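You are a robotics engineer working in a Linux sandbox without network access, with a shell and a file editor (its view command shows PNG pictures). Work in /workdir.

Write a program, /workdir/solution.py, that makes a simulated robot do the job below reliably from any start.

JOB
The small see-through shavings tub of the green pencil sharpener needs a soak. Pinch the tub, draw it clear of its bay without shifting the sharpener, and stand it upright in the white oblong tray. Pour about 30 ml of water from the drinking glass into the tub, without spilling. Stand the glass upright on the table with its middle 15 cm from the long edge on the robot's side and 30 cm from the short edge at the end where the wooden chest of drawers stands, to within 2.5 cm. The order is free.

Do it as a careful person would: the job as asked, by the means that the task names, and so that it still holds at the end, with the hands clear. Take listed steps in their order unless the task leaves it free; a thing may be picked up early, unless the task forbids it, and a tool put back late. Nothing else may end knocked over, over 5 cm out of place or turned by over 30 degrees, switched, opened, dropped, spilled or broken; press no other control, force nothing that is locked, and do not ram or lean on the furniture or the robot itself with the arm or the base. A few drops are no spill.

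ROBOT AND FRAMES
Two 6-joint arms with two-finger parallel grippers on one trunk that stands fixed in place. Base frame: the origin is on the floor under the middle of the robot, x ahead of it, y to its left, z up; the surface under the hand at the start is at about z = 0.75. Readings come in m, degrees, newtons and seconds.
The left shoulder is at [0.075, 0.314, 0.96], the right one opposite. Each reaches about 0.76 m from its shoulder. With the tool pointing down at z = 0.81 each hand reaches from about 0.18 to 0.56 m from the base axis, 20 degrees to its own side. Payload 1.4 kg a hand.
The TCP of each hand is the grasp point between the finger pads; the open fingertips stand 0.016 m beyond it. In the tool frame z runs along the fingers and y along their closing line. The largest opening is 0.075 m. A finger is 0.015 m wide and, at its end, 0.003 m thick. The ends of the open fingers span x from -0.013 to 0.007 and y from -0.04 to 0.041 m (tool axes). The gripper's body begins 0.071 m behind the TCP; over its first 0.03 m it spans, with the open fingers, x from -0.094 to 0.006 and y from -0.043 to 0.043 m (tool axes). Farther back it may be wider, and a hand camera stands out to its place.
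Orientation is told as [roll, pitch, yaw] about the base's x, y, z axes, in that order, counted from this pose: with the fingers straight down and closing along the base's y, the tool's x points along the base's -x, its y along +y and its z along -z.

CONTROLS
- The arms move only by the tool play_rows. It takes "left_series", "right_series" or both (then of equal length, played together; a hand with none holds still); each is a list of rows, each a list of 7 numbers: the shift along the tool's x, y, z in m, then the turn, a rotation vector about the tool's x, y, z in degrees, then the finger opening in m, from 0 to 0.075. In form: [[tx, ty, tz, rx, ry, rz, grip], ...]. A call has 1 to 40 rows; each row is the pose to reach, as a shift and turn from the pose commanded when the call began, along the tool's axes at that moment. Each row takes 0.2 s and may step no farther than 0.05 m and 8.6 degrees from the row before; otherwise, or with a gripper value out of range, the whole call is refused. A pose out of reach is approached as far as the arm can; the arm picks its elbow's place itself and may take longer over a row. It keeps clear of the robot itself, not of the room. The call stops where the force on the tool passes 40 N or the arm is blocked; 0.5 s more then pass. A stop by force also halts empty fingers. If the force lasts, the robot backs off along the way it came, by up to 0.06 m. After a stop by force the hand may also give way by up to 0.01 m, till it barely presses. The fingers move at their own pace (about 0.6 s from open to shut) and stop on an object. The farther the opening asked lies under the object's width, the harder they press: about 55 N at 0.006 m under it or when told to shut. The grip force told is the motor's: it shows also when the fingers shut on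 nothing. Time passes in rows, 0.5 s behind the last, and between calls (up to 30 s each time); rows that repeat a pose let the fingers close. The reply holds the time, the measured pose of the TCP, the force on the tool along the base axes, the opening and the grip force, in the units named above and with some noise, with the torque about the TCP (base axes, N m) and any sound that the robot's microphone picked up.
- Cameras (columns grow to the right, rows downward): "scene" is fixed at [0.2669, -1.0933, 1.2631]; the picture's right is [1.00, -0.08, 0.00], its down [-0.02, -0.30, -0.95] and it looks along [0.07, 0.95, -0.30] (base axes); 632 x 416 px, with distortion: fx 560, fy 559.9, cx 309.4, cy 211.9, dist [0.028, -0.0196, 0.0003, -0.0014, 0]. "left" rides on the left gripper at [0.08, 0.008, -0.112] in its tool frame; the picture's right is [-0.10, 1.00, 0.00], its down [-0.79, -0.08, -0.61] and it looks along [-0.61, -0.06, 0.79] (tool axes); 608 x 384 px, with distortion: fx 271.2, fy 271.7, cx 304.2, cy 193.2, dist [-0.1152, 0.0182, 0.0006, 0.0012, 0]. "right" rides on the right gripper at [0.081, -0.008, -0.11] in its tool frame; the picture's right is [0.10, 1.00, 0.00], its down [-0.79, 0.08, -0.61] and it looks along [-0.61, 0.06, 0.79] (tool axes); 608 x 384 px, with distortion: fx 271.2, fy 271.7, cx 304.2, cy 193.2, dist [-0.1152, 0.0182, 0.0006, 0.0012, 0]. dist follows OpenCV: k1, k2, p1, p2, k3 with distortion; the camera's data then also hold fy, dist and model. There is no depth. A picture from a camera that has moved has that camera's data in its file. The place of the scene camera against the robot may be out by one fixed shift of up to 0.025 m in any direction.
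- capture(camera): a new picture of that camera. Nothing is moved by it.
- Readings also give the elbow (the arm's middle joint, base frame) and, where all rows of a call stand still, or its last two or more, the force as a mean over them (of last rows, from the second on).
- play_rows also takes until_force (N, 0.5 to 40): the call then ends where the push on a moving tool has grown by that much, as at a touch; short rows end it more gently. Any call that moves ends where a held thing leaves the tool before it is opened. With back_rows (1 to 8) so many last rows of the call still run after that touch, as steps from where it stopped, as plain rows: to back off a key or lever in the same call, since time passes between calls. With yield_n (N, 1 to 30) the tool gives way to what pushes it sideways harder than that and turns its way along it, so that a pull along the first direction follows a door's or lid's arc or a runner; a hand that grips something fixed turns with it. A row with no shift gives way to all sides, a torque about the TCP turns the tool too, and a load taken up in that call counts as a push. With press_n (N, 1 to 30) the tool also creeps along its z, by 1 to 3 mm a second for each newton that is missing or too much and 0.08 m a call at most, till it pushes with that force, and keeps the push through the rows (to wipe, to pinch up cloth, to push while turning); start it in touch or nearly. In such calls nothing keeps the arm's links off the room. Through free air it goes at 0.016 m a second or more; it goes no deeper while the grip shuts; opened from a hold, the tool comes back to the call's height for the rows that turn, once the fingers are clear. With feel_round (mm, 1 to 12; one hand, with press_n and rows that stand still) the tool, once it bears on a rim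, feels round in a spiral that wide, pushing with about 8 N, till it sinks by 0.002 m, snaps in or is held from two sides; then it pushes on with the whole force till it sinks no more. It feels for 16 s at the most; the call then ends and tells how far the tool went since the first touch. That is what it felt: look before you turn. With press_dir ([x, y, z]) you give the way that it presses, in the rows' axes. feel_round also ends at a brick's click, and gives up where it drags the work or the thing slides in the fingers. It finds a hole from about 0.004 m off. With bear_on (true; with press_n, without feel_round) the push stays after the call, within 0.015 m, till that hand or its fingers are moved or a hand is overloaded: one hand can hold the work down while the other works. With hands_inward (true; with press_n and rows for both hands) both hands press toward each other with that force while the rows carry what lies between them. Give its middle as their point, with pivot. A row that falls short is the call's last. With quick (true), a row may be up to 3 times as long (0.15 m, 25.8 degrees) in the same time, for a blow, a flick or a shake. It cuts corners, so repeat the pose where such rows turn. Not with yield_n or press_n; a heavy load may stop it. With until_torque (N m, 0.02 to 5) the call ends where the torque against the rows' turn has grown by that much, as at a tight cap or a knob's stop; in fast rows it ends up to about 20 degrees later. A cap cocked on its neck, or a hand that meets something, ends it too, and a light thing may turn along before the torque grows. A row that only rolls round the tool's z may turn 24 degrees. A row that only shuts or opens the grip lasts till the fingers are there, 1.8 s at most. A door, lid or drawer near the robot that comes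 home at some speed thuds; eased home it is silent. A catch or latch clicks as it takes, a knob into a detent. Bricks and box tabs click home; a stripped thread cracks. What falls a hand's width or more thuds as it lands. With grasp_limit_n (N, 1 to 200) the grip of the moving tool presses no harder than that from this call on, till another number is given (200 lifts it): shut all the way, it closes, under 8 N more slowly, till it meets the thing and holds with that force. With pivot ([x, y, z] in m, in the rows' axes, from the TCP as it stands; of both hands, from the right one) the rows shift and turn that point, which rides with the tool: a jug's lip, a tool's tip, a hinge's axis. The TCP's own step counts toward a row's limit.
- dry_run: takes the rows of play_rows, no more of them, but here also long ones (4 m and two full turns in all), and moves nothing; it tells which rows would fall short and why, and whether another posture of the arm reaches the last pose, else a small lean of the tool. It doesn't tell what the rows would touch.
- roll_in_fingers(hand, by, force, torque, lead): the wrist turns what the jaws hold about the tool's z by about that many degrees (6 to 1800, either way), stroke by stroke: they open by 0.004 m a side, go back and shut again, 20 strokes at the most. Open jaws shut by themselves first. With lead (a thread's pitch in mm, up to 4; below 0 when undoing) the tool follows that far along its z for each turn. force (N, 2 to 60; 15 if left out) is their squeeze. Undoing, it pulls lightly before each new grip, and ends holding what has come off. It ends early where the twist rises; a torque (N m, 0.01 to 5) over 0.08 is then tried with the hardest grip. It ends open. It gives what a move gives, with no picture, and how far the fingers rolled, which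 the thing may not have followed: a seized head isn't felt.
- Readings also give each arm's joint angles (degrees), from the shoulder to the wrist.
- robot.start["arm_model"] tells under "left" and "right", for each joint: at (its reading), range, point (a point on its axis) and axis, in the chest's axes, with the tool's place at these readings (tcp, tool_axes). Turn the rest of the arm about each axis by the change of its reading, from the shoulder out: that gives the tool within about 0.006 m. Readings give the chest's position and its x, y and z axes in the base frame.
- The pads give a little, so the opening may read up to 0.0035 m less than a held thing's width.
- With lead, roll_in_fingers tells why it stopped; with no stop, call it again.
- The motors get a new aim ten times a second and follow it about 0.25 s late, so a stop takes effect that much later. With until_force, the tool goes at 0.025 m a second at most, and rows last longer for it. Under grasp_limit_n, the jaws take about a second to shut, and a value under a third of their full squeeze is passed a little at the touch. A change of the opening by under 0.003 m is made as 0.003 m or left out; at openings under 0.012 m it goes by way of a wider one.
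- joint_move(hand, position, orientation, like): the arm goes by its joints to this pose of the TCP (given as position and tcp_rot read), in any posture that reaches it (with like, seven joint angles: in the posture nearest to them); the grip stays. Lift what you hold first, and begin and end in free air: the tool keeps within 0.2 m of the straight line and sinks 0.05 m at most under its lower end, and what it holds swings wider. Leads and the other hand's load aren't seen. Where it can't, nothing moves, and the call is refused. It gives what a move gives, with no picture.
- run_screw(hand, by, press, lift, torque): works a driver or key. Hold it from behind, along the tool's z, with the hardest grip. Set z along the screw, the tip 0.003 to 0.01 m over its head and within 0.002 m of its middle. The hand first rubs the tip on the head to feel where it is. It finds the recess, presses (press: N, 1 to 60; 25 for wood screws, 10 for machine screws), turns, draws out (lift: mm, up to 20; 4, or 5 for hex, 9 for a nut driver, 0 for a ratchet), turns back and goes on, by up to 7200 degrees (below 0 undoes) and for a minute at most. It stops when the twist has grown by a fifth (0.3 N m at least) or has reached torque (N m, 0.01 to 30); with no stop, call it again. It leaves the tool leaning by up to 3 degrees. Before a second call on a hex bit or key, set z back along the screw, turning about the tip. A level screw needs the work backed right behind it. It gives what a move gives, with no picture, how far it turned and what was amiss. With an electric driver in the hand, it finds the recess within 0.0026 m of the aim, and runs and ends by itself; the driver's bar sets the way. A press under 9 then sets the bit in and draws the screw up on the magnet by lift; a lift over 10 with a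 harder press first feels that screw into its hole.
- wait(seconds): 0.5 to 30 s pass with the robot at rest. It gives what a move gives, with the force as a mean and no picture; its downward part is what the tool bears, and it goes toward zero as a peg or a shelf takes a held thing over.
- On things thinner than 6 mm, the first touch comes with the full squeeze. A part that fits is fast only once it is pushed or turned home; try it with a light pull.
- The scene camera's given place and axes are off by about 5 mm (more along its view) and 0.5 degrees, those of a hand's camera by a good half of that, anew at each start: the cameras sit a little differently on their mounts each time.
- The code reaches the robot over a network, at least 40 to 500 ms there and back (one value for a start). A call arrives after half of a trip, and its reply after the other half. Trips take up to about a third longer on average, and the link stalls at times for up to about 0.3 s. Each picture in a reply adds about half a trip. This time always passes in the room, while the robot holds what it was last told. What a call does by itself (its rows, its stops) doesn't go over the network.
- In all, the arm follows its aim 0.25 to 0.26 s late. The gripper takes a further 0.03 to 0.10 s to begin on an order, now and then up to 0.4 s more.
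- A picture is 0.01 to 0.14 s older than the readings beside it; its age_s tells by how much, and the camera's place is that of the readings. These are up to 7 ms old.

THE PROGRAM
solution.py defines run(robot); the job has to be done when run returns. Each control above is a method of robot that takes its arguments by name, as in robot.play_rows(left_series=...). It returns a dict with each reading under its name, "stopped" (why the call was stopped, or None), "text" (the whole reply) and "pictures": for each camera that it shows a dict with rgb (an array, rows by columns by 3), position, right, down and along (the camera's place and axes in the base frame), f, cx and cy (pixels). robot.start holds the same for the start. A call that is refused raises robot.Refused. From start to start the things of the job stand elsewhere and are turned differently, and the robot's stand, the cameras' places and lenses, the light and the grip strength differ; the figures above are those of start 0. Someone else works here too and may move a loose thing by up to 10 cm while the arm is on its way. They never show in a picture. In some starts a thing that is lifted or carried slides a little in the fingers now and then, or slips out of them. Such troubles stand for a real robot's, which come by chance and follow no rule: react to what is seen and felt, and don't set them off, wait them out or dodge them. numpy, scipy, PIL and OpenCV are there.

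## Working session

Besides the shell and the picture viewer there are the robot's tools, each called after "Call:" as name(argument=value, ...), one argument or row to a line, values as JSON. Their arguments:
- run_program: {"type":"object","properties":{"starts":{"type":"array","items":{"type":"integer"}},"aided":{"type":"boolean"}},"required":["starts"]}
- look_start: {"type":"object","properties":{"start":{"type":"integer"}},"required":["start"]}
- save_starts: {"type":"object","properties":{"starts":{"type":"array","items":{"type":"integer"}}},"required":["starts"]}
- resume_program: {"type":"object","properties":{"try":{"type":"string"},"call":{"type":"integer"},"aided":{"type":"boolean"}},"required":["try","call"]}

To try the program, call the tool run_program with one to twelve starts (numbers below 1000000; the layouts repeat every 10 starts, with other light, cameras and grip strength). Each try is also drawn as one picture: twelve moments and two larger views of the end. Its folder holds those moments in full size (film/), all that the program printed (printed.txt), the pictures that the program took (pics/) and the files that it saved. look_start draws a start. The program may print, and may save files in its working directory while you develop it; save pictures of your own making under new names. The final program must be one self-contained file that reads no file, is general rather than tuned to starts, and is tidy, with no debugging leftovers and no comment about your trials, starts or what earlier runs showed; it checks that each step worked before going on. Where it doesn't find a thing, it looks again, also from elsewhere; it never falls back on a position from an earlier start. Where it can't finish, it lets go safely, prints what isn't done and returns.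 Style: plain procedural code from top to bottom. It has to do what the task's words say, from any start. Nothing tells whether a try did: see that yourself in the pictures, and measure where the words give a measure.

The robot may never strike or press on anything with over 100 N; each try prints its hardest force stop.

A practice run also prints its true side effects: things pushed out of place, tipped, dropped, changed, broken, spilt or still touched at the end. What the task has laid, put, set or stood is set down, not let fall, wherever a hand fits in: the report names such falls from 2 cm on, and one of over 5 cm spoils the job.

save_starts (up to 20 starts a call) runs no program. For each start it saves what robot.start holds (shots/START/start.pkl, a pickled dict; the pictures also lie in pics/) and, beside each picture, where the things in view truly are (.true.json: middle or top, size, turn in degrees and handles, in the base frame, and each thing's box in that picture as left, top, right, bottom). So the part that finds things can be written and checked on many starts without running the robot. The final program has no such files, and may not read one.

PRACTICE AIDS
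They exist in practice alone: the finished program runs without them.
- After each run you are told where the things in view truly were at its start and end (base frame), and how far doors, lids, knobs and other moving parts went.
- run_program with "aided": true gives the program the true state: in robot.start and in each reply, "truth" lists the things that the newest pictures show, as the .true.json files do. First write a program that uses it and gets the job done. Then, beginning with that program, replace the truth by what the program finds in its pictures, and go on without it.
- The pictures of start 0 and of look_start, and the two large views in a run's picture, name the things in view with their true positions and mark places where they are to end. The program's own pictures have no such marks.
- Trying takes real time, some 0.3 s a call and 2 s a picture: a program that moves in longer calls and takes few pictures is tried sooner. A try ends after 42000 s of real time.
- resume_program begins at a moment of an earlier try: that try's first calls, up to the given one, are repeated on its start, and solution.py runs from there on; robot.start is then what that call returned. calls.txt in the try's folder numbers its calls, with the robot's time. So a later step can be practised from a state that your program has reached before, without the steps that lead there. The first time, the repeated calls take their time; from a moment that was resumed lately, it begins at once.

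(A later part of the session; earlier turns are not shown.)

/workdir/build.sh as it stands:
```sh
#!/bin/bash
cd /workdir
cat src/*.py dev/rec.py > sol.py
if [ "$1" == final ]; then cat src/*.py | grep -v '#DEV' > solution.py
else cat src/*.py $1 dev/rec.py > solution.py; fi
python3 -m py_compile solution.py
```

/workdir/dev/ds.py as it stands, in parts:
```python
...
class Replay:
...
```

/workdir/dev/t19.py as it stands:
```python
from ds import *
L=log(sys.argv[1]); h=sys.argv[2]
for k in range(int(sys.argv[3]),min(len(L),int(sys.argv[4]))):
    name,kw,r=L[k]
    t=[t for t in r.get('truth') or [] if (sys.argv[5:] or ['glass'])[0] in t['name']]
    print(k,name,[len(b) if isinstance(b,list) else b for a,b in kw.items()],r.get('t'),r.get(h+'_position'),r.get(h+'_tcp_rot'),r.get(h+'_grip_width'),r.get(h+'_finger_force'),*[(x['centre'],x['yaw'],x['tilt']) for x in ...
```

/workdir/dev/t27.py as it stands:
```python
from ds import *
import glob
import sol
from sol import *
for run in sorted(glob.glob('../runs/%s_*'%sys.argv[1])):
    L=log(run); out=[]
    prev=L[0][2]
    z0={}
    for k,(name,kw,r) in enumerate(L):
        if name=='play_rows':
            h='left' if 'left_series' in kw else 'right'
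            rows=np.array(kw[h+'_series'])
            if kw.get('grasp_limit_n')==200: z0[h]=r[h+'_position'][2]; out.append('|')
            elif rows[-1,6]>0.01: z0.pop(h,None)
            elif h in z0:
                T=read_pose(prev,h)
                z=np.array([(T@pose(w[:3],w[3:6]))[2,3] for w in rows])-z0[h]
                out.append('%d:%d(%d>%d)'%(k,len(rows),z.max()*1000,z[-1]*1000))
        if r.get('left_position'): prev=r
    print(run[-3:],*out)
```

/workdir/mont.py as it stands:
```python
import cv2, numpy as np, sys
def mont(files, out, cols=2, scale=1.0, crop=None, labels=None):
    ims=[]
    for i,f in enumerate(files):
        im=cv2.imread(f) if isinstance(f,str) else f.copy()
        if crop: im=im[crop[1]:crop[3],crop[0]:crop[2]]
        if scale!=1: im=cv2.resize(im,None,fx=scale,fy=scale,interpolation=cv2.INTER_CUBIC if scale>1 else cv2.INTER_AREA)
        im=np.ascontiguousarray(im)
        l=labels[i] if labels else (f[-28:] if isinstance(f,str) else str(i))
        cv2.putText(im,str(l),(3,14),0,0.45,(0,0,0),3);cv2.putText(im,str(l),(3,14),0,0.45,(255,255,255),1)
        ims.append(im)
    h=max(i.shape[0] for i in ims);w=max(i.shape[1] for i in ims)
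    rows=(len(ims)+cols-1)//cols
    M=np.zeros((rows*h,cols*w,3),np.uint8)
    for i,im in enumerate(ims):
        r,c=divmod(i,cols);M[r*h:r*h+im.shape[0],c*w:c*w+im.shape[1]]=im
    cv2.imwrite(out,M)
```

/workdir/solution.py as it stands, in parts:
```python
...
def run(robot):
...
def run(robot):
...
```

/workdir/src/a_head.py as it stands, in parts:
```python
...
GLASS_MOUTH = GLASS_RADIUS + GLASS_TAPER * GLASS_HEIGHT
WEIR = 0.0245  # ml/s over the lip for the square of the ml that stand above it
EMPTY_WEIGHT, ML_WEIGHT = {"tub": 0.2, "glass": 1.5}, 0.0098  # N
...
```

Call:
run_program(
  starts=[142,149,150,151,153,154,155,156,157,158],
  aided=true,
)

```text
start 142: the program ran to its end; ended at 187 s after 75 calls; force stops 0; side effects: none; picture: runs/028_start142/film.png
truly, at the start (base frame, m): shavings tub middle [0.339, 0.271, 0.77], turned -41.0 degrees; palette top [0.28, 0.03, 0.754], turned -90.0 degrees; brush water glass middle [0.2, -0.134, 0.793], turned 42.0 degrees; front table edge top [0.25, -0.25, 0.75], turned -90.0 degrees; electric pencil sharpener middle [0.47, 0.3, 0.816], turned -90.0 degrees; marker middle [0.523, -0.221, 0.759], turned -82.0 degrees; palette tray middle [0.28, 0.03, 0.758], turned -90.0 degrees; drawing middle [0.55, -0.25, 0.754], its own corners [[0.445, -0.101, 0.754], [0.445, -0.398, 0.754], [0.655, -0.399, 0.754], [0.655, -0.102, 0.754]], 100% lying open; electric pencil sharpener cord middle [0.551, 0.355, 0.791]; clipboard middle [0.553, -0.249, 0.756], turned -90.0 degrees; wire clip middle [0.554, -0.398, 0.757], turned to 0.3 degrees (shut 0.0, open 48.0); flowered tablecloth middle [0.591, -0.245, 0.75], its own corners [[0.388, 0.157, 0.751], [0.388, -0.642, 0.751], [0.798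, -0.644, 0.751], [0.798, 0.155, 0.751]], 100% lying open; marker cap middle [0.492, -0.532, 0.757], turned -141.0 degrees; 2B drawing pencil middle [0.516, 0.066, 0.754], turned -105.0 degrees; electric pencil sharpener plug middle [0.599, 0.38, 0.771], turned -90.0 degrees; HB drawing pencil middle [0.514, 0.039, 0.754], turned -103.0 degrees
truly, at the end (base frame, m): shavings tub middle [0.279, 0.039, 0.774], turned 180.0 degrees; brush water glass middle [0.275, 0.21, 0.793], turned 85.0 degrees; front table edge top [0.25, -0.25, 0.75], turned -90.0 degrees; marker cap middle [0.492, -0.532, 0.757], turned -141.0 degrees; electric pencil sharpener middle [0.47, 0.3, 0.816], turned -90.0 degrees; felt pen cap middle [0.421, -0.698, 0.76], turned 89.0 degrees; felt pen cap middle [0.44, -0.701, 0.76], turned 91.0 degrees; felt pen cap middle [0.462, -0.7, 0.76], turned 89.0 degrees; electric pencil sharpener cord middle [0.551, 0.355, 0.791]; felt pen cap middle [0.483, -0.697, 0.76], turned 90.0 degrees; wire clip middle [0.554, -0.398, 0.757], turned to 0.3 degrees (shut 0.0, open 48.0); felt pen middle [0.419, -0.755, 0.76], turned 89.0 degrees; felt pen cap middle [0.503, -0.696, 0.76], turned 91.0 degrees; felt pen middle [0.441, -0.759, 0.76], turned 91.0 degrees; felt pen cap middle [0.525, -0.7, 0.76], turned 90.0 degrees; felt pen middle [0.461, -0.757, 0.76], turned 89.0 degrees
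truly, parts that move: wire clip turns from 0 (shut) to 48 (open) degrees: 0.3 at the start, 0.3 to 0.3 on the way, 0.3 at the end
Done: 30 ml are in the tub.

start 149: the program ran to its end; ended at 194 s after 79 calls; force stops 0; side effects: none; picture: runs/028_start149/film.png
truly, at the start (base frame, m): shavings tub middle [0.368, 0.125, 0.77], turned 4.0 degrees; palette top [0.207, -0.161, 0.754], turned 1.0 degrees; brush water glass middle [0.295, -0.316, 0.793], turned -139.0 degrees; front table edge top [0.25, -0.35, 0.75], turned -90.0 degrees; palette tray middle [0.207, -0.161, 0.758], turned 1.0 degrees; electric pencil sharpener middle [0.47, 0.2, 0.816], turned -90.0 degrees; HB drawing pencil middle [0.514, -0.061, 0.754], turned -103.0 degrees; 2B drawing pencil middle [0.516, -0.035, 0.754], turned -105.0 degrees; marker middle [0.523, -0.321, 0.759], turned -82.0 degrees; electric pencil sharpener cord middle [0.551, 0.255, 0.791]; ruler middle [0.57, 0.018, 0.753], turned 1.0 degrees; drawing middle [0.55, -0.35, 0.754], its own corners [[0.445, -0.202, 0.754], [0.445, -0.499, 0.754], [0.655, -0.499, 0.754], [0.655, -0.202, 0.754]], 100% lying open; clipboard middle [0.553, -0.35, 0.756], turned -90.0 degrees; flowered tablecloth middle [0.591, -0.345, 0.75], its own corners [[0.388, 0.057, 0.751], [0.388, -0.742, 0.751], [0.798, -0.745, 0.751], [0.798, 0.055, 0.751]], 100% lying open; electric pencil sharpener plug middle [0.599, 0.28, 0.771], turned -90.0 degrees
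truly, at the end (base frame, m): shavings tub middle [0.228, -0.154, 0.774], turned -149.0 degrees; palette top [0.207, -0.161, 0.754], turned 1.0 degrees; brush water glass middle [0.278, 0.11, 0.793], turned -166.0 degrees; front table edge top [0.25, -0.35, 0.75], turned -90.0 degrees; marker cap middle [0.492, -0.632, 0.757], turned -141.0 degrees; wire clip middle [0.554, -0.498, 0.757], turned to 0.3 degrees (shut 0.0, open 48.0); marker middle [0.523, -0.321, 0.759], turned -82.0 degrees; palette tray middle [0.207, -0.161, 0.758], turned 1.0 degrees; drawing middle [0.55, -0.35, 0.754], its own corners [[0.445, -0.202, 0.754], [0.445, -0.499, 0.754], [0.655, -0.499, 0.754], [0.655, -0.202, 0.754]], 100% lying open; clipboard middle [0.553, -0.35, 0.756], turned -90.0 degrees; electric pencil sharpener middle [0.47, 0.2, 0.816], turned -90.0 degrees; felt pen cap middle [0.42, -0.798, 0.76], turned 89.0 degrees; electric pencil sharpener cord middle [0.551, 0.255, 0.791]; felt pen cap middle [0.44, -0.801, 0.76], turned 91.0 degrees; flowered tablecloth middle [0.591, -0.345, 0.75], its own corners [[0.388, 0.057, 0.751], [0.388, -0.742, 0.751], [0.798, -0.745, 0.751], [0.798, 0.055, 0.751]], 100% lying open; felt pen cap middle [0.462, -0.8, 0.76], turned 89.0 degrees
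truly, parts that move: wire clip turns from 0 (shut) to 48 (open) degrees: 0.3 at the start, 0.3 to 0.3 on the way, 0.3 at the end
Done: 35 ml are in the tub.

start 150: the program ran to its end; ended at 186 s after 74 calls; force stops 0; side effects: none; picture: runs/028_start150/film.png
truly, at the start (base frame, m): shavings tub middle [0.46, 0.256, 0.77], turned -5.0 degrees; palette top [0.366, 0.006, 0.754], turned 1.0 degrees; brush water glass middle [0.456, -0.266, 0.793], turned -18.0 degrees; front table edge top [0.4, -0.3, 0.75], turned -90.0 degrees; palette tray middle [0.366, 0.006, 0.758], turned 1.0 degrees; electric pencil sharpener middle [0.62, 0.25, 0.816], turned -90.0 degrees; electric pencil sharpener cord middle [0.701, 0.305, 0.791]
truly, at the end (base frame, m): shavings tub middle [0.365, -0.002, 0.774], turned 1.0 degrees; palette top [0.366, 0.006, 0.754], turned 1.0 degrees; front table edge top [0.4, -0.3, 0.75], turned -90.0 degrees
truly, parts that move: wire clip turns from 0 (shut) to 48 (open) degrees: 0.3 at the start, 0.3 to 0.3 on the way, 0.3 at the end
Done: 33 ml are in the tub.

start 151: the program ran to its end; ended at 201 s after 77 calls; force stops 0; side effects: none; picture: runs/028_start151/film.png
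truly, at the start (base frame, m): shavings tub middle [0.512, 0.259, 0.77], turned 44.0 degrees; palette top [0.452, -0.111, 0.754], turned -34.0 degrees; brush water glass middle [0.491, -0.364, 0.793], turned -53.0 degrees; front table edge top [0.45, -0.35, 0.75], turned -90.0 degrees; palette tray middle [0.452, -0.111, 0.758], turned -34.0 degrees
truly, at the end (base frame, m): shavings tub middle [0.45, -0.107, 0.774], turned 59.0 degrees; palette top [0.452, -0.111, 0.754], turned -34.0 degrees; brush water glass middle [0.477, 0.108, 0.793], turned -57.0 degrees; front table edge top [0.45, -0.35, 0.75], turned -90.0 degrees
truly, parts that move: wire clip turns from 0 (shut) to 48 (open) degrees: 0.3 at the start, 0.3 to 0.3 on the way, 0.3 at the end
Done: 33 ml are in the tub.

start 153: the program ran to its end; ended at 192 s after 74 calls; force stops 0; side effects: none; picture: runs/028_start153/film.png
truly, at the start (base frame, m): shavings tub middle [0.371, 0.195, 0.77], turned -64.0 degrees; palette top [0.278, 0.025, 0.754], turned -84.0 degrees; brush water glass middle [0.315, -0.155, 0.793], turned -157.0 degrees; front table edge top [0.3, -0.25, 0.75], turned -90.0 degrees; palette tray middle [0.278, 0.025, 0.758], turned -84.0 degrees; electric pencil sharpener middle [0.52, 0.3, 0.816], turned -90.0 degrees; electric pencil sharpener cord middle [0.601, 0.355, 0.791]; HB drawing pencil middle [0.564, 0.039, 0.754], turned -103.0 degrees; electric pencil sharpener plug middle [0.649, 0.38, 0.771], turned -90.0 degrees; 2B drawing pencil middle [0.566, 0.065, 0.754], turned -105.0 degrees; marker middle [0.573, -0.221, 0.759], turned -82.0 degrees; ruler middle [0.62, 0.118, 0.753], turned 1.0 degrees
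truly, at the end (base frame, m): shavings tub middle [0.28, 0.035, 0.774], turned -174.0 degrees; palette top [0.278, 0.025, 0.754], turned -84.0 degrees; brush water glass middle [0.326, 0.213, 0.793], turned -11.0 degrees; electric pencil sharpener middle [0.52, 0.3, 0.816], turned -90.0 degrees; felt pen cap middle [0.47, -0.698, 0.76], turned 89.0 degrees; felt pen cap middle [0.49, -0.701, 0.76], turned 91.0 degrees; felt pen cap middle [0.512, -0.7, 0.76], turned 89.0 degrees; electric pencil sharpener cord middle [0.601, 0.355, 0.791]; felt pen cap middle [0.532, -0.697, 0.76], turned 90.0 degrees; felt pen middle [0.469, -0.755, 0.76], turned 89.0 degrees; felt pen cap middle [0.553, -0.697, 0.76], turned 91.0 degrees; felt pen middle [0.49, -0.759, 0.76], turned 91.0 degrees; wire clip middle [0.604, -0.398, 0.757], turned to 0.3 degrees (shut 0.0, open 48.0)
truly, parts that move: wire clip turns from 0 (shut) to 48 (open) degrees: 0.3 at the start, 0.3 to 0.3 on the way, 0.3 at the end
Done: 31 ml are in the tub.

start 154: the program ran to its end; ended at 182 s after 72 calls; force stops 0; side effects: none; picture: runs/028_start154/film.png
truly, at the start (base frame, m): shavings tub middle [0.524, 0.264, 0.77], turned 170.0 degrees; palette top [0.416, -0.072, 0.754], turned 57.0 degrees; brush water glass middle [0.471, -0.346, 0.793], turned -86.0 degrees; front table edge top [0.45, -0.35, 0.75], turned -90.0 degrees; palette tray middle [0.416, -0.072, 0.758], turned 57.0 degrees
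truly, at the end (base frame, m): shavings tub middle [0.422, -0.078, 0.774], turned 57.0 degrees; palette top [0.416, -0.072, 0.754], turned 57.0 degrees; brush water glass middle [0.478, 0.107, 0.793], turned -102.0 degrees; front table edge top [0.45, -0.35, 0.75], turned -90.0 degrees
truly, parts that move: wire clip turns from 0 (shut) to 48 (open) degrees: 0.3 at the start, 0.3 to 0.3 on the way, 0.3 at the end
Done: 34 ml are in the tub.

start 155: the program ran to its end; ended at 184 s after 73 calls; force stops 0; side effects: none; picture: runs/028_start155/film.png
truly, at the start (base frame, m): shavings tub middle [0.388, 0.326, 0.77], turned -108.0 degrees; palette top [0.275, 0.076, 0.754], turned 172.0 degrees; brush water glass middle [0.374, -0.233, 0.793], turned 3.0 degrees; front table edge top [0.3, -0.25, 0.75], turned -90.0 degrees; palette tray middle [0.275, 0.076, 0.758], turned 172.0 degrees; electric pencil sharpener middle [0.52, 0.3, 0.816], turned -90.0 degrees; HB drawing pencil middle [0.564, 0.039, 0.754], turned -103.0 degrees; 2B drawing pencil middle [0.566, 0.065, 0.754], turned -105.0 degrees; electric pencil sharpener cord middle [0.601, 0.355, 0.791]; marker middle [0.573, -0.221, 0.759], turned -82.0 degrees; ruler middle [0.62, 0.118, 0.753], turned 1.0 degrees
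truly, at the end (base frame, m): shavings tub middle [0.278, 0.085, 0.774], turned 172.0 degrees; palette top [0.275, 0.076, 0.754], turned 172.0 degrees; brush water glass middle [0.324, 0.209, 0.793], turned -24.0 degrees; front table edge top [0.3, -0.25, 0.75], turned -90.0 degrees; felt pen cap middle [0.47, -0.698, 0.76], turned 89.0 degrees; marker cap middle [0.542, -0.532, 0.757], turned -141.0 degrees; electric pencil sharpener middle [0.52, 0.3, 0.816], turned -90.0 degrees; felt pen cap middle [0.49, -0.701, 0.76], turned 91.0 degrees; felt pen cap middle [0.512, -0.7, 0.76], turned 89.0 degrees; felt pen middle [0.469, -0.755, 0.76], turned 89.0 degrees; felt pen cap middle [0.532, -0.697, 0.76], turned 90.0 degrees; electric pencil sharpener cord middle [0.601, 0.355, 0.791]; felt pen middle [0.49, -0.759, 0.76], turned 91.0 degrees; felt pen cap middle [0.553, -0.697, 0.76], turned 91.0 degrees; wire clip middle [0.604, -0.398, 0.757], turned to 0.3 degrees (shut 0.0, open 48.0)
truly, parts that move: wire clip turns from 0 (shut) to 48 (open) degrees: 0.3 at the start, 0.3 to 0.3 on the way, 0.3 at the end
Done: 30 ml are in the tub.

start 156: the program ran to its end; ended at 179 s after 72 calls; force stops 0; side effects: none; picture: runs/028_start156/film.png
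truly, at the start (base frame, m): shavings tub middle [0.477, 0.237, 0.77], turned -129.0 degrees; palette top [0.406, -0.127, 0.754], turned -79.0 degrees; brush water glass middle [0.43, -0.313, 0.793], turned 32.0 degrees; front table edge top [0.4, -0.4, 0.75], turned -90.0 degrees; palette tray middle [0.406, -0.127, 0.758], turned -79.0 degrees; HB drawing pencil middle [0.664, -0.111, 0.754], turned -103.0 degrees; 2B drawing pencil middle [0.666, -0.085, 0.754], turned -105.0 degrees
truly, at the end (base frame, m): shavings tub middle [0.403, -0.11, 0.774], turned -169.0 degrees; palette top [0.406, -0.127, 0.754], turned -79.0 degrees; brush water glass middle [0.424, 0.059, 0.793], turned 39.0 degrees; front table edge top [0.4, -0.4, 0.75], turned -90.0 degrees
truly, parts that move: wire clip turns from 0 (shut) to 48 (open) degrees: 0.3 at the start, 0.3 to 0.3 on the way, 0.3 at the end
Done: 33 ml are in the tub.

start 157: the program ran to its end; ended at 194 s after 77 calls; force stops 0; side effects: none; picture: runs/028_start157/film.png
truly, at the start (base frame, m): shavings tub middle [0.515, 0.395, 0.77], turned -108.0 degrees; palette top [0.33, -0.026, 0.754], turned -54.0 degrees; brush water glass middle [0.276, -0.24, 0.793], turned -68.0 degrees; front table edge top [0.35, -0.3, 0.75], turned -90.0 degrees; palette tray middle [0.33, -0.026, 0.758], turned -54.0 degrees; HB drawing pencil middle [0.614, -0.011, 0.754], turned -103.0 degrees; 2B drawing pencil middle [0.616, 0.015, 0.754], turned -105.0 degrees
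truly, at the end (base frame, m): shavings tub middle [0.33, -0.023, 0.774], turned -145.0 degrees; palette top [0.33, -0.026, 0.754], turned -54.0 degrees; brush water glass middle [0.374, 0.161, 0.793], turned -142.0 degrees; front table edge top [0.35, -0.3, 0.75], turned -90.0 degrees; felt pen cap middle [0.52, -0.748, 0.76], turned 89.0 degrees; electric pencil sharpener middle [0.57, 0.25, 0.816], turned -90.0 degrees
truly, parts that move: wire clip turns from 0 (shut) to 48 (open) degrees: 0.3 at the start, 0.3 to 0.3 on the way, 0.3 at the end
Done: 36 ml are in the tub.

start 158: the program ran to its end; ended at 183 s after 74 calls; force stops 0; side effects: none; picture: runs/028_start158/film.png
truly, at the start (base frame, m): shavings tub middle [0.445, 0.233, 0.77], turned -56.0 degrees; palette top [0.428, -0.1, 0.754], turned -8.0 degrees; brush water glass middle [0.443, -0.315, 0.793], turned -119.0 degrees; front table edge top [0.45, -0.35, 0.75], turned -90.0 degrees; palette tray middle [0.428, -0.1, 0.758], turned -8.0 degrees
truly, at the end (base frame, m): shavings tub middle [0.415, -0.099, 0.774], turned -99.0 degrees; palette top [0.428, -0.1, 0.754], turned -8.0 degrees; brush water glass middle [0.476, 0.107, 0.793], turned -142.0 degrees; front table edge top [0.45, -0.35, 0.75], turned -90.0 degrees
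truly, parts that move: wire clip turns from 0 (shut) to 48 (open) degrees: 0.3 at the start, 0.3 to 0.3 on the way, 0.3 at the end
Done: 34 ml are in the tub.
```

```bash
cd /workdir; cd dev; python3 t27.py 028; for r in ../runs/027_* ../runs/028_*; do echo "${r: -12} $(grep -E '\] grasp glass' $r/say.txt | tail -1 | cut -d' ' -f5-7) $(grep -E '\] pour ' $r/say.txt | cut -d' ' -f4-) $(grep -E '\] (in hand|poured)' $r/say.txt | cut -d' ' -f2- | tr '\n' ' ') $(grep -c TROUBLE $r/say.txt)"; done; python3 t19.py ../runs/028_start150 right 70 75 | cut -c1-200
```

```text
142 | 55:8(53>53) 57:24(67>31) 60:15(83>83) 62:3(72>67) 64:21(72>31) 67:12(36>32) 69:4(18>2) 70:5(3>-4) 71:3(0>-2)
149 | 58:7(51>51) 60:12(68>50) 63:17(81>80) 65:3(64>59) 66:2(68>68) 68:21(68>49) 71:25(77>31) 73:4(26>11) 74:5(10>2) 75:5(4>-2)
150 | 53:8(49>49) 55:17(29>21) 58:17(84>74) 60:3(64>58) 62:21(73>28) 65:15(39>28) 67:4(19>4) 68:2(7>7) 69:5(4>-4) 70:8(-2>-15)
151 | 54:8(58>58) 56:15(21>20) 59:14(83>73) 61:3(63>57) 62:2(64>64) 63:2(65>65) 65:21(69>22) 68:22(73>21) 70:4(19>3) 71:2(13>13) 72:5(-4>-14) 73:8(-6>-19)
153 | 51:8(62>62) 53:29(25>21) 56:18(79>75) 58:3(62>56) 59:2(69>69) 60:2(66>66) 62:21(69>20) 65:26(75>21) 67:4(17>3) 68:2(9>9) 69:5(-1>-10) 70:3(-3>-5)
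154 | 51:8(57>57) 53:17(25>23) 56:14(93>93) 58:3(67>63) 59:2(78>78) 61:21(82>27) 64:18(39>32) 66:4(23>8) 67:5(11>3) 68:9(4>-9)
155 | 53:7(47>47) 55:22(35>24) 58:14(90>90) 60:3(61>56) 62:21(84>32) 65:12(39>33) 67:4(24>9) 68:5(10>1) 69:9(2>-12)
156 | 52:7(58>58) 54:12(29>20) 57:17(83>83) 59:3(59>54) 61:21(74>29) 64:19(74>25) 66:4(22>8) 67:5(5>-3) 68:7(-1>-11)
157 | 54:7(46>46) 56:16(30>27) 59:17(87>78) 61:3(68>62) 62:2(66>66) 64:21(75>28) 67:16(44>34) 69:4(33>19) 70:2(11>11) 71:2(11>11) 72:5(3>-10) 73:7(5>-4)
158 | 54:8(53>53) 56:12(32>23) 59:14(86>86) 61:3(65>61) 63:21(82>31) 66:21(40>31) 68:4(23>9) 69:5(10>2) 70:9(3>-12)
027_start140 right pitch 35 (150, 0, False) V 134.7805 ready 39.5756 steepest 64.9383 now 39.4235 true 39 in hand 27.8656 poured 29.1865  0
027_start141 right pitch 35 (130, 0, False) V 132.8421 ready 40.0504 steepest 65.3905 now 40.0083 true 39 in hand 29.1002 poured 27.1988  0
027_start142 left pitch 15 (70, 0, False) V 116.4533 ready 43.7782 steepest 69.4867 now 43.7904 true 43 in hand 33.6311 poured 29.5696  1
027_start143 left pitch 15 (70, 0, True) V 102.1137 ready 46.8221 steepest 73.538 now 46.9984 true 47 in hand 30.065 poured 32.229  0
027_start144 right pitch 35 (140, 0, False) V 131.4574 ready 40.3851 steepest 65.7173 now 40.0783 true 40 in hand 29.8703 poured 29.9897  0
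027_start145 right pitch 35 (170, 0, False) V 122.2832 ready 42.5082 steepest 67.9688 now 42.4009 true 42 in hand 31.0568 poured 30.8985  0
027_start146 right pitch 25 (140, 0, False) V 118.5839 ready 43.3201 steepest 68.9236 now 43.1669 true 43 in hand 35.1625 poured 34.3823  0
027_start147 right pitch 25 (160, 0, False) V 129.5231 ready 40.8461 steepest 66.1793 now 40.7102 true 41 in hand 28.4585 poured 32.1149  0
027_start148 right pitch 35 (140, 0, False) V 102.4039 ready 46.7603 steepest 73.4511 now 46.6684 true 46 in hand 29.8261 poured 32.9702  0
027_start149 right pitch 15 (110, 20, True) V 112.7958 ready 44.557 steepest 70.4757 now 44.6174 true 45 in hand 37.0784 poured 34.6917  0
028_start142 left pitch 15 (230, 0, False) V 123.898 ready 42.146 steepest 67.561 now 42.123 true 42 in hand 26.5271 poured 30.3175  0
028_start149 right pitch 15 (110, 20, True) V 113.4362 ready 44.4211 steepest 70.3005 now 44.6344 true 45 in hand 37.5704 poured 35.3274  0
028_start150 right pitch 35 (150, 0, False) V 106.7664 ready 45.8342 steepest 72.1705 now 45.6204 true 45 in hand 31.1108 poured 32.5367  0
028_start151 right pitch 35 (130, 0, False) V 116.7058 ready 43.7241 steepest 69.4195 now 43.4643 true 43 in hand 31.7217 poured 33.4089  0
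028_start153 left pitch 15 (70, 0, False) V 103.6927 ready 46.4862 steepest 73.0677 now 46.5765 true 46 in hand 30.8348 poured 31.3835  0
028_start154 right pitch 35 (140, 0, False) V 130.1267 ready 40.703 steepest 66.0344 now 40.8673 true 41 in hand 35.2355 poured 34.4954  0
028_start155 right pitch 35 (170, 0, False) V 132.0795 ready 40.2352 steepest 65.5701 now 40.2099 true 40 in hand 28.7387 poured 29.6999  0
028_start156 right pitch 25 (140, 0, False) V 120.2571 ready 42.9559 steepest 68.4881 now 42.6444 true 43 in hand 33.3485 poured 32.958  0
028_start157 right pitch 25 (160, 0, False) V 100.869 ready 47.0875 steepest 73.9134 now 47.1741 true 48 in hand 36.7472 poured 36.1208  0
028_start158 right pitch 35 (130, 0, False) V 133.3827 ready 39.9188 steepest 65.2638 now 39.7698 true 40 in hand 33.5844 poured 33.8518  0
70 play_rows [8] 174.4 [0.4433, 0.1266, 0.8246] [4.8, -33.9, 27.6] 0.0057 55.2 ([0.426, 0.16, 0.793], -31.0, 1) 
71 play_rows [4] 176.0 [0.4423, 0.1255, 0.8221] [4.6, -33.6, 27.7] 0.0357 0.1 ([0.427, 0.161, 0.793], -31.0, 0) 
72 play_rows [7] 178.1 [0.4089, 0.1059, 0.8685] [4.6, -33.1, 27.7] 0.0357 0.0 ([0.427, 0.158, 0.793], -34.0, 0) 
73 capture ['right'] None None None None None ([0.427, 0.158, 0.793], -34.0, 0) 
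74 play_rows [33] 186.0 [0.237, -0.4793, 0.9856] [2.8, -8.3, -41.5] 0.0357 0.0 ([0.427, 0.158, 0.793], -34.0, 0) 
```

```bash
cd /workdir; sed -i 's/^WEIR = 0.0245 /WEIR = 0.0252 /' src/a_head.py; ./build.sh final; grep -nE '\bnote\(|\bkeep\(|truth|DEV|\bMM\b|open\(|pickle|sleep' solution.py; grep -n "WEIR =" solution.py; grep -n "print(" solution.py; wc -l solution.py; md5sum solution.py; cp solution.py /tmp/final_v1.py; cd dev; timeout 500 python3 - <<'E'
from ds import *
import importlib.util
sp=importlib.util.spec_from_file_location('fin','/workdir/solution.py'); m=importlib.util.module_from_spec(sp); sp.loader.exec_module(m)
try: m.run(Replay('../runs/028_start156'))
except End as e: print('end',e)
E
```

```text
26:WEIR = 0.0252  # ml/s over the lip for the square of the ml that stand above it
1065:        print(f"The {held['name']} came to stand early: {trouble}.")
1225:            print(f"Trouble in letting go: {trouble}.")
1238:            print(f"{verdict}: {world['poured']:.0f} ml are in the tub.")
1241:            print(f"Trouble: {trouble}.")
1244:    print("Not done:", ", ".join(name for name, _, done in STEPS if not done(world)) or "a last check", end=".\n")
1244 solution.py
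96b75d788a43a982d1447c62b6737aa8  solution.py
Done: 33 ml are in the tub.
```

Call:
run_program(
  starts=[200,201,202,203,204,205,206,207,208,209],
)

```text
start 200: the program ran to its end; ended at 196 s after 77 calls; force stops 0; side effects: none; picture: runs/029_start200/film.png
truly, at the start (base frame, m): shavings tub middle [0.46, 0.256, 0.77], turned -5.0 degrees; palette top [0.366, 0.006, 0.754], turned 1.0 degrees; brush water glass middle [0.456, -0.266, 0.793], turned -18.0 degrees; front table edge top [0.4, -0.3, 0.75], turned -90.0 degrees; palette tray middle [0.366, 0.006, 0.758], turned 1.0 degrees
truly, at the end (base frame, m): shavings tub middle [0.366, -0.001, 0.774], turned 1.0 degrees; palette top [0.366, 0.006, 0.754], turned 1.0 degrees; brush water glass middle [0.427, 0.159, 0.793], turned -34.0 degrees; front table edge top [0.4, -0.3, 0.75], turned -90.0 degrees
truly, parts that move: wire clip turns from 0 (shut) to 48 (open) degrees: 0.3 at the start, 0.3 to 0.3 on the way, 0.3 at the end
Done: 34 ml are in the tub.

start 201: the program ran to its end; ended at 188 s after 75 calls; force stops 0; side effects: none; picture: runs/029_start201/film.png
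truly, at the start (base frame, m): shavings tub middle [0.512, 0.259, 0.77], turned 44.0 degrees; palette top [0.452, -0.111, 0.754], turned -34.0 degrees; brush water glass middle [0.491, -0.364, 0.793], turned -54.0 degrees; front table edge top [0.45, -0.35, 0.75], turned -90.0 degrees; palette tray middle [0.452, -0.111, 0.758], turned -34.0 degrees
truly, at the end (base frame, m): shavings tub middle [0.437, -0.102, 0.774], turned 41.0 degrees; palette top [0.452, -0.111, 0.754], turned -34.0 degrees; brush water glass middle [0.476, 0.11, 0.793], turned -56.0 degrees; front table edge top [0.45, -0.35, 0.75], turned -90.0 degrees
truly, parts that move: wire clip turns from 0 (shut) to 48 (open) degrees: 0.3 at the start, 0.3 to 0.3 on the way, 0.3 at the end
Done: 33 ml are in the tub.

start 202: the program ran to its end; ended at 204 s after 75 calls; force stops 0; side effects: none; picture: runs/029_start202/film.png
truly, at the start (base frame, m): shavings tub middle [0.339, 0.271, 0.77], turned -41.0 degrees; palette top [0.28, 0.03, 0.754], turned -90.0 degrees; brush water glass middle [0.199, -0.134, 0.793], turned 42.0 degrees; front table edge top [0.25, -0.25, 0.75], turned -90.0 degrees; electric pencil sharpener middle [0.47, 0.3, 0.816], turned -90.0 degrees; electric pencil sharpener cord middle [0.551, 0.355, 0.791]; marker middle [0.523, -0.221, 0.759], turned -82.0 degrees; drawing middle [0.55, -0.25, 0.754], its own corners [[0.445, -0.101, 0.754], [0.445, -0.398, 0.754], [0.655, -0.399, 0.754], [0.655, -0.102, 0.754]], 100% lying open; clipboard middle [0.553, -0.249, 0.756], turned -90.0 degrees; wire clip middle [0.554, -0.398, 0.757], turned to 0.3 degrees (shut 0.0, open 48.0); electric pencil sharpener plug middle [0.599, 0.38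, 0.771], turned -90.0 degrees; flowered tablecloth middle [0.591, -0.245, 0.75], its own corners [[0.388, 0.157, 0.751], [0.388, -0.642, 0.751], [0.798, -0.644, 0.751], [0.798, 0.155, 0.751]], 100% lying open; marker cap middle [0.492, -0.532, 0.757], turned -141.0 degrees; palette tray middle [0.28, 0.03, 0.758], turned -90.0 degrees; 2B drawing pencil middle [0.516, 0.066, 0.754], turned -105.0 degrees; ruler middle [0.57, 0.118, 0.753], turned 1.0 degrees
truly, at the end (base frame, m): shavings tub middle [0.281, 0.04, 0.774], turned -180.0 degrees; palette top [0.28, 0.03, 0.754], turned -90.0 degrees; brush water glass middle [0.276, 0.211, 0.793], turned 67.0 degrees; front table edge top [0.25, -0.25, 0.75], turned -90.0 degrees; marker cap middle [0.492, -0.532, 0.757], turned -141.0 degrees; electric pencil sharpener middle [0.47, 0.3, 0.816], turned -90.0 degrees; felt pen cap middle [0.421, -0.698, 0.76], turned 89.0 degrees; felt pen cap middle [0.44, -0.701, 0.76], turned 91.0 degrees; felt pen cap middle [0.462, -0.7, 0.76], turned 89.0 degrees; felt pen cap middle [0.483, -0.697, 0.76], turned 90.0 degrees; wire clip middle [0.554, -0.398, 0.757], turned to 0.3 degrees (shut 0.0, open 48.0); felt pen middle [0.419, -0.755, 0.76], turned 89.0 degrees; felt pen cap middle [0.503, -0.696, 0.76], turned 91.0 degrees; felt pen middle [0.441, -0.759, 0.76], turned 91.0 degrees; felt pen cap middle [0.525, -0.7, 0.76], turned 90.0 degrees; felt pen middle [0.461, -0.757, 0.76], turned 89.0 degrees
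truly, parts that move: wire clip turns from 0 (shut) to 48 (open) degrees: 0.3 at the start, 0.3 to 0.3 on the way, 0.3 at the end
Done: 34 ml are in the tub.

start 203: the program ran to its end; ended at 214 s after 78 calls; force stops 0; side effects: none; picture: runs/029_start203/film.png
truly, at the start (base frame, m): shavings tub middle [0.371, 0.195, 0.77], turned -64.0 degrees; palette top [0.278, 0.025, 0.754], turned -84.0 degrees; brush water glass middle [0.315, -0.155, 0.793], turned -157.0 degrees; front table edge top [0.3, -0.25, 0.75], turned -90.0 degrees; palette tray middle [0.278, 0.025, 0.758], turned -84.0 degrees; electric pencil sharpener middle [0.52, 0.3, 0.816], turned -90.0 degrees; electric pencil sharpener cord middle [0.601, 0.355, 0.791]; HB drawing pencil middle [0.564, 0.039, 0.754], turned -103.0 degrees; 2B drawing pencil middle [0.566, 0.065, 0.754], turned -105.0 degrees; marker middle [0.573, -0.221, 0.759], turned -82.0 degrees; ruler middle [0.62, 0.118, 0.753], turned 1.0 degrees; electric pencil sharpener plug middle [0.649, 0.38, 0.771], turned -90.0 degrees
truly, at the end (base frame, m): shavings tub middle [0.277, 0.035, 0.774], turned -175.0 degrees; palette top [0.278, 0.025, 0.754], turned -84.0 degrees; brush water glass middle [0.328, 0.211, 0.793], turned -25.0 degrees; front table edge top [0.3, -0.25, 0.75], turned -90.0 degrees; electric pencil sharpener middle [0.52, 0.3, 0.816], turned -90.0 degrees; felt pen cap middle [0.47, -0.698, 0.76], turned 89.0 degrees; felt pen cap middle [0.49, -0.701, 0.76], turned 91.0 degrees; felt pen cap middle [0.512, -0.7, 0.76], turned 89.0 degrees; felt pen cap middle [0.532, -0.697, 0.76], turned 90.0 degrees; felt pen middle [0.469, -0.755, 0.76], turned 89.0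 degrees; felt pen cap middle [0.553, -0.697, 0.76], turned 91.0 degrees; felt pen middle [0.49, -0.759, 0.76], turned 91.0 degrees; wire clip middle [0.604, -0.398, 0.757], turned to 0.3 degrees (shut 0.0, open 48.0)
truly, parts that move: wire clip turns from 0 (shut) to 48 (open) degrees: 0.3 at the start, 0.3 to 0.3 on the way, 0.3 at the end
Done: 30 ml are in the tub.

start 204: the program ran to its end; ended at 353 s after 121 calls; force stops 0; side effects: none; picture: runs/029_start204/film.png
truly, at the start (base frame, m): shavings tub middle [0.524, 0.264, 0.77], turned 170.0 degrees; palette top [0.416, -0.072, 0.754], turned 57.0 degrees; brush water glass middle [0.471, -0.346, 0.793], turned -86.0 degrees; front table edge top [0.45, -0.35, 0.75], turned -90.0 degrees; palette tray middle [0.416, -0.072, 0.758], turned 57.0 degrees
truly, at the end (base frame, m): shavings tub middle [0.421, -0.073, 0.774], turned 71.0 degrees; palette top [0.416, -0.072, 0.754], turned 57.0 degrees; front table edge top [0.45, -0.35, 0.75], turned -90.0 degrees
truly, parts that move: wire clip turns from 0 (shut) to 48 (open) degrees: 0.3 at the start, 0.3 to 0.3 on the way, 0.3 at the end
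Trouble: the glass has slid too far down in the fingers.
Done: 30 ml are in the tub.

start 205: the program ran to its end; ended at 196 s after 80 calls; force stops 0; side effects: none; picture: runs/029_start205/film.png
truly, at the start (base frame, m): shavings tub middle [0.388, 0.326, 0.77], turned -108.0 degrees; palette top [0.275, 0.076, 0.754], turned 172.0 degrees; brush water glass middle [0.374, -0.233, 0.793], turned 3.0 degrees; front table edge top [0.3, -0.25, 0.75], turned -90.0 degrees; palette tray middle [0.275, 0.076, 0.758], turned 172.0 degrees; electric pencil sharpener middle [0.52, 0.3, 0.816], turned -90.0 degrees; HB drawing pencil middle [0.564, 0.039, 0.754], turned -103.0 degrees; 2B drawing pencil middle [0.566, 0.066, 0.754], turned -105.0 degrees; electric pencil sharpener cord middle [0.601, 0.355, 0.791]; marker middle [0.573, -0.221, 0.759], turned -82.0 degrees
truly, at the end (base frame, m): shavings tub middle [0.277, 0.086, 0.774], turned 171.0 degrees; palette top [0.275, 0.076, 0.754], turned 172.0 degrees; brush water glass middle [0.325, 0.212, 0.793], turned 129.0 degrees; front table edge top [0.3, -0.25, 0.75], turned -90.0 degrees; felt pen cap middle [0.471, -0.698, 0.76], turned 89.0 degrees; marker cap middle [0.542, -0.532, 0.757], turned -141.0 degrees; electric pencil sharpener middle [0.52, 0.3, 0.816], turned -90.0 degrees; felt pen cap middle [0.49, -0.701, 0.76], turned 91.0 degrees; felt pen cap middle [0.512, -0.7, 0.76], turned 89.0 degrees; felt pen middle [0.469, -0.755, 0.76], turned 89.0 degrees; felt pen cap middle [0.533, -0.697, 0.76], turned 90.0 degrees; electric pencil sharpener cord middle [0.601, 0.355, 0.791]; felt pen middle [0.491, -0.759, 0.76], turned 91.0 degrees; felt pen cap middle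 [0.553, -0.696, 0.76], turned 91.0 degrees; wire clip middle [0.604, -0.398, 0.757], turned to 0.3 degrees (shut 0.0, open 48.0)
truly, parts that move: wire clip turns from 0 (shut) to 48 (open) degrees: 0.3 at the start, 0.3 to 0.3 on the way, 0.3 at the end
Done: 27 ml are in the tub.

start 206: the program ran to its end; ended at 186 s after 74 calls; force stops 0; side effects: none; picture: runs/029_start206/film.png
truly, at the start (base frame, m): shavings tub middle [0.477, 0.237, 0.77], turned -129.0 degrees; palette top [0.406, -0.127, 0.754], turned -79.0 degrees; brush water glass middle [0.43, -0.313, 0.793], turned 32.0 degrees; front table edge top [0.4, -0.4, 0.75], turned -90.0 degrees; palette tray middle [0.406, -0.127, 0.758], turned -79.0 degrees; HB drawing pencil middle [0.664, -0.111, 0.754], turned -103.0 degrees; 2B drawing pencil middle [0.666, -0.085, 0.754], turned -105.0 degrees
truly, at the end (base frame, m): shavings tub middle [0.405, -0.111, 0.774], turned -169.0 degrees; palette top [0.406, -0.127, 0.754], turned -79.0 degrees; brush water glass middle [0.425, 0.061, 0.793], turned 106.0 degrees; front table edge top [0.4, -0.4, 0.75], turned -90.0 degrees
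truly, parts that move: wire clip turns from 0 (shut) to 48 (open) degrees: 0.3 at the start, 0.3 to 0.3 on the way, 0.3 at the end
Done: 32 ml are in the tub.

start 207: the program ran to its end; ended at 216 s after 78 calls; force stops 0; side effects: none; picture: runs/029_start207/film.png
truly, at the start (base frame, m): shavings tub middle [0.515, 0.395, 0.77], turned -108.0 degrees; palette top [0.33, -0.026, 0.754], turned -54.0 degrees; brush water glass middle [0.276, -0.24, 0.793], turned -68.0 degrees; front table edge top [0.35, -0.3, 0.75], turned -90.0 degrees; palette tray middle [0.33, -0.026, 0.758], turned -54.0 degrees; HB drawing pencil middle [0.614, -0.011, 0.754], turned -103.0 degrees; 2B drawing pencil middle [0.616, 0.015, 0.754], turned -105.0 degrees; electric pencil sharpener middle [0.57, 0.25, 0.816], turned -90.0 degrees
truly, at the end (base frame, m): shavings tub middle [0.326, -0.02, 0.774], turned -145.0 degrees; palette top [0.33, -0.026, 0.754], turned -54.0 degrees; brush water glass middle [0.376, 0.161, 0.793], turned -134.0 degrees; front table edge top [0.35, -0.3, 0.75], turned -90.0 degrees; felt pen cap middle [0.52, -0.748, 0.76], turned 89.0 degrees; electric pencil sharpener middle [0.57, 0.25, 0.816], turned -90.0 degrees
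truly, parts that move: wire clip turns from 0 (shut) to 48 (open) degrees: 0.3 at the start, 0.3 to 0.3 on the way, 0.3 at the end
Done: 31 ml are in the tub.

start 208: the program ran to its end; ended at 196 s after 76 calls; force stops 0; side effects: none; picture: runs/029_start208/film.png
truly, at the start (base frame, m): shavings tub middle [0.445, 0.233, 0.77], turned -56.0 degrees; palette top [0.428, -0.1, 0.754], turned -9.0 degrees; brush water glass middle [0.443, -0.315, 0.793], turned -119.0 degrees; front table edge top [0.45, -0.35, 0.75], turned -90.0 degrees; palette tray middle [0.428, -0.1, 0.758], turned -9.0 degrees
truly, at the end (base frame, m): shavings tub middle [0.419, -0.097, 0.774], turned -99.0 degrees; palette top [0.428, -0.1, 0.754], turned -9.0 degrees; brush water glass middle [0.474, 0.107, 0.793], turned -141.0 degrees; front table edge top [0.45, -0.35, 0.75], turned -90.0 degrees
truly, parts that move: wire clip turns from 0 (shut) to 48 (open) degrees: 0.3 at the start, 0.3 to 0.3 on the way, 0.3 at the end
Done: 33 ml are in the tub.

start 209: the program ran to its end; ended at 196 s after 77 calls; force stops 0; side effects: none; picture: runs/029_start209/film.png
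truly, at the start (base frame, m): shavings tub middle [0.368, 0.125, 0.77], turned 4.0 degrees; palette top [0.207, -0.161, 0.754], turned 1.0 degrees; brush water glass middle [0.295, -0.316, 0.793], turned -139.0 degrees; front table edge top [0.25, -0.35, 0.75], turned -90.0 degrees; palette tray middle [0.207, -0.161, 0.758], turned 1.0 degrees; electric pencil sharpener middle [0.47, 0.2, 0.816], turned -90.0 degrees; electric pencil sharpener cord middle [0.551, 0.255, 0.791]; HB drawing pencil middle [0.514, -0.061, 0.754], turned -103.0 degrees; 2B drawing pencil middle [0.516, -0.035, 0.754], turned -105.0 degrees; marker middle [0.523, -0.321, 0.759], turned -82.0 degrees; ruler middle [0.57, 0.018, 0.753], turned 1.0 degrees; electric pencil sharpener plug middle [0.599, 0.28, 0.771], turned -90.0 degrees; drawing middle [0.55, -0.35, 0.754], its own corners [[0.445, -0.202, 0.754], [0.445, -0.499, 0.754], [0.655, -0.499, 0.754], [0.655, -0.202, 0.754]], 100% lying open; clipboard middle [0.553, -0.35, 0.756], turned -90.0 degrees; flowered tablecloth middle [0.591, -0.345, 0.75], its own corners [[0.388, 0.057, 0.751], [0.388, -0.742, 0.751], [0.798, -0.745, 0.751], [0.798, 0.055, 0.751]], 100% lying open
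truly, at the end (base frame, m): shavings tub middle [0.23, -0.155, 0.774], turned -149.0 degrees; palette top [0.207, -0.161, 0.754], turned 1.0 degrees; brush water glass middle [0.277, 0.11, 0.793], turned -165.0 degrees; front table edge top [0.25, -0.35, 0.75], turned -90.0 degrees; marker cap middle [0.492, -0.632, 0.757], turned -141.0 degrees; wire clip middle [0.554, -0.498, 0.757], turned to 0.3 degrees (shut 0.0, open 48.0); marker middle [0.523, -0.321, 0.759], turned -82.0 degrees; palette tray middle [0.207, -0.161, 0.758], turned 1.0 degrees; drawing middle [0.55, -0.35, 0.754], its own corners [[0.445, -0.202, 0.754], [0.445, -0.499, 0.754], [0.655, -0.499, 0.754], [0.655, -0.202, 0.754]], 100% lying open; electric pencil sharpener middle [0.47, 0.2, 0.816], turned -90.0 degrees; clipboard middle [0.553, -0.35, 0.756], turned -90.0 degrees; felt pen cap middle [0.42, -0.798, 0.76], turned 89.0 degrees; electric pencil sharpener cord middle [0.551, 0.255, 0.791]; felt pen cap middle [0.44, -0.801, 0.76], turned 91.0 degrees; flowered tablecloth middle [0.591, -0.345, 0.75], its own corners [[0.388, 0.057, 0.751], [0.388, -0.742, 0.751], [0.798, -0.745, 0.751], [0.798, 0.055, 0.751]], 100% lying open; felt pen cap middle [0.462, -0.8, 0.76], turned 89.0 degrees
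truly, parts that move: wire clip turns from 0 (shut) to 48 (open) degrees: 0.3 at the start, 0.3 to 0.3 on the way, 0.3 at the end
Done: 33 ml are in the tub.
```

```bash
cd /workdir; cat > dev/t28.py <<'E'
from ds import *
ims=[];lab=[]
for run in sorted(glob.glob('../runs/%s_*'%sys.argv[1])):
    im=cv2.imread(run+'/film.png'); ims.append(im[600:,:640]); lab.append(run[-3:])
mont(ims[:6],'/workdir/v/a.png',2,labels=lab[:6]); mont(ims[6:],'/workdir/v/b.png',2,labels=lab[6:])
E
cd dev; python3 t28.py 029; sed -n 48,72p ../runs/029_start204/calls.txt | cut -c1-200; ls ../runs/029_start204/pics/*.png | xargs -n1 basename | tr '\n' ' '
```

```text
48 144.1 s play_rows
49 150.3 s play_rows
50 150.7 s capture
51 153.0 s play_rows
52 155.1 s play_rows
53 155.4 s capture
54 157.4 s play_rows
55 159.3 s play_rows
56 161.8 s play_rows
57 162.2 s capture
58 167.7 s play_rows
59 170.6 s wait
60 170.9 s capture
61 176.7 s play_rows
62 178.4 s play_rows
63 180.3 s play_rows
64 182.2 s play_rows
65 184.9 s play_rows
66 187.2 s play_rows
67 188.9 s play_rows
68 192.5 s play_rows
69 194.3 s play_rows
70 196.1 s play_rows
71 199.5 s play_rows
72 199.9 s capture
000_left.png 000_right.png 000_scene.png 005_left.png 008_left.png 010_left.png 013_left.png 015_left.png 019_right.png 022_right.png 024_right.png 027_right.png 029_right.png 034_left.png 036_left.png 040_left.png 045_left.png 049_left.png 060_left.png 064_right.png 068_right.png 073_right.png 077_right.png 091_left.png 094_left.png 096_left.png 098_left.png 101_left.png 104_right.png 107_right.png 109_right.png 111_right.png 114_right.png 118_right.png 121_right.png 125_right.png 129_right.png 131_right.png 138_right.png 140_right.png 147_right.png 
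```

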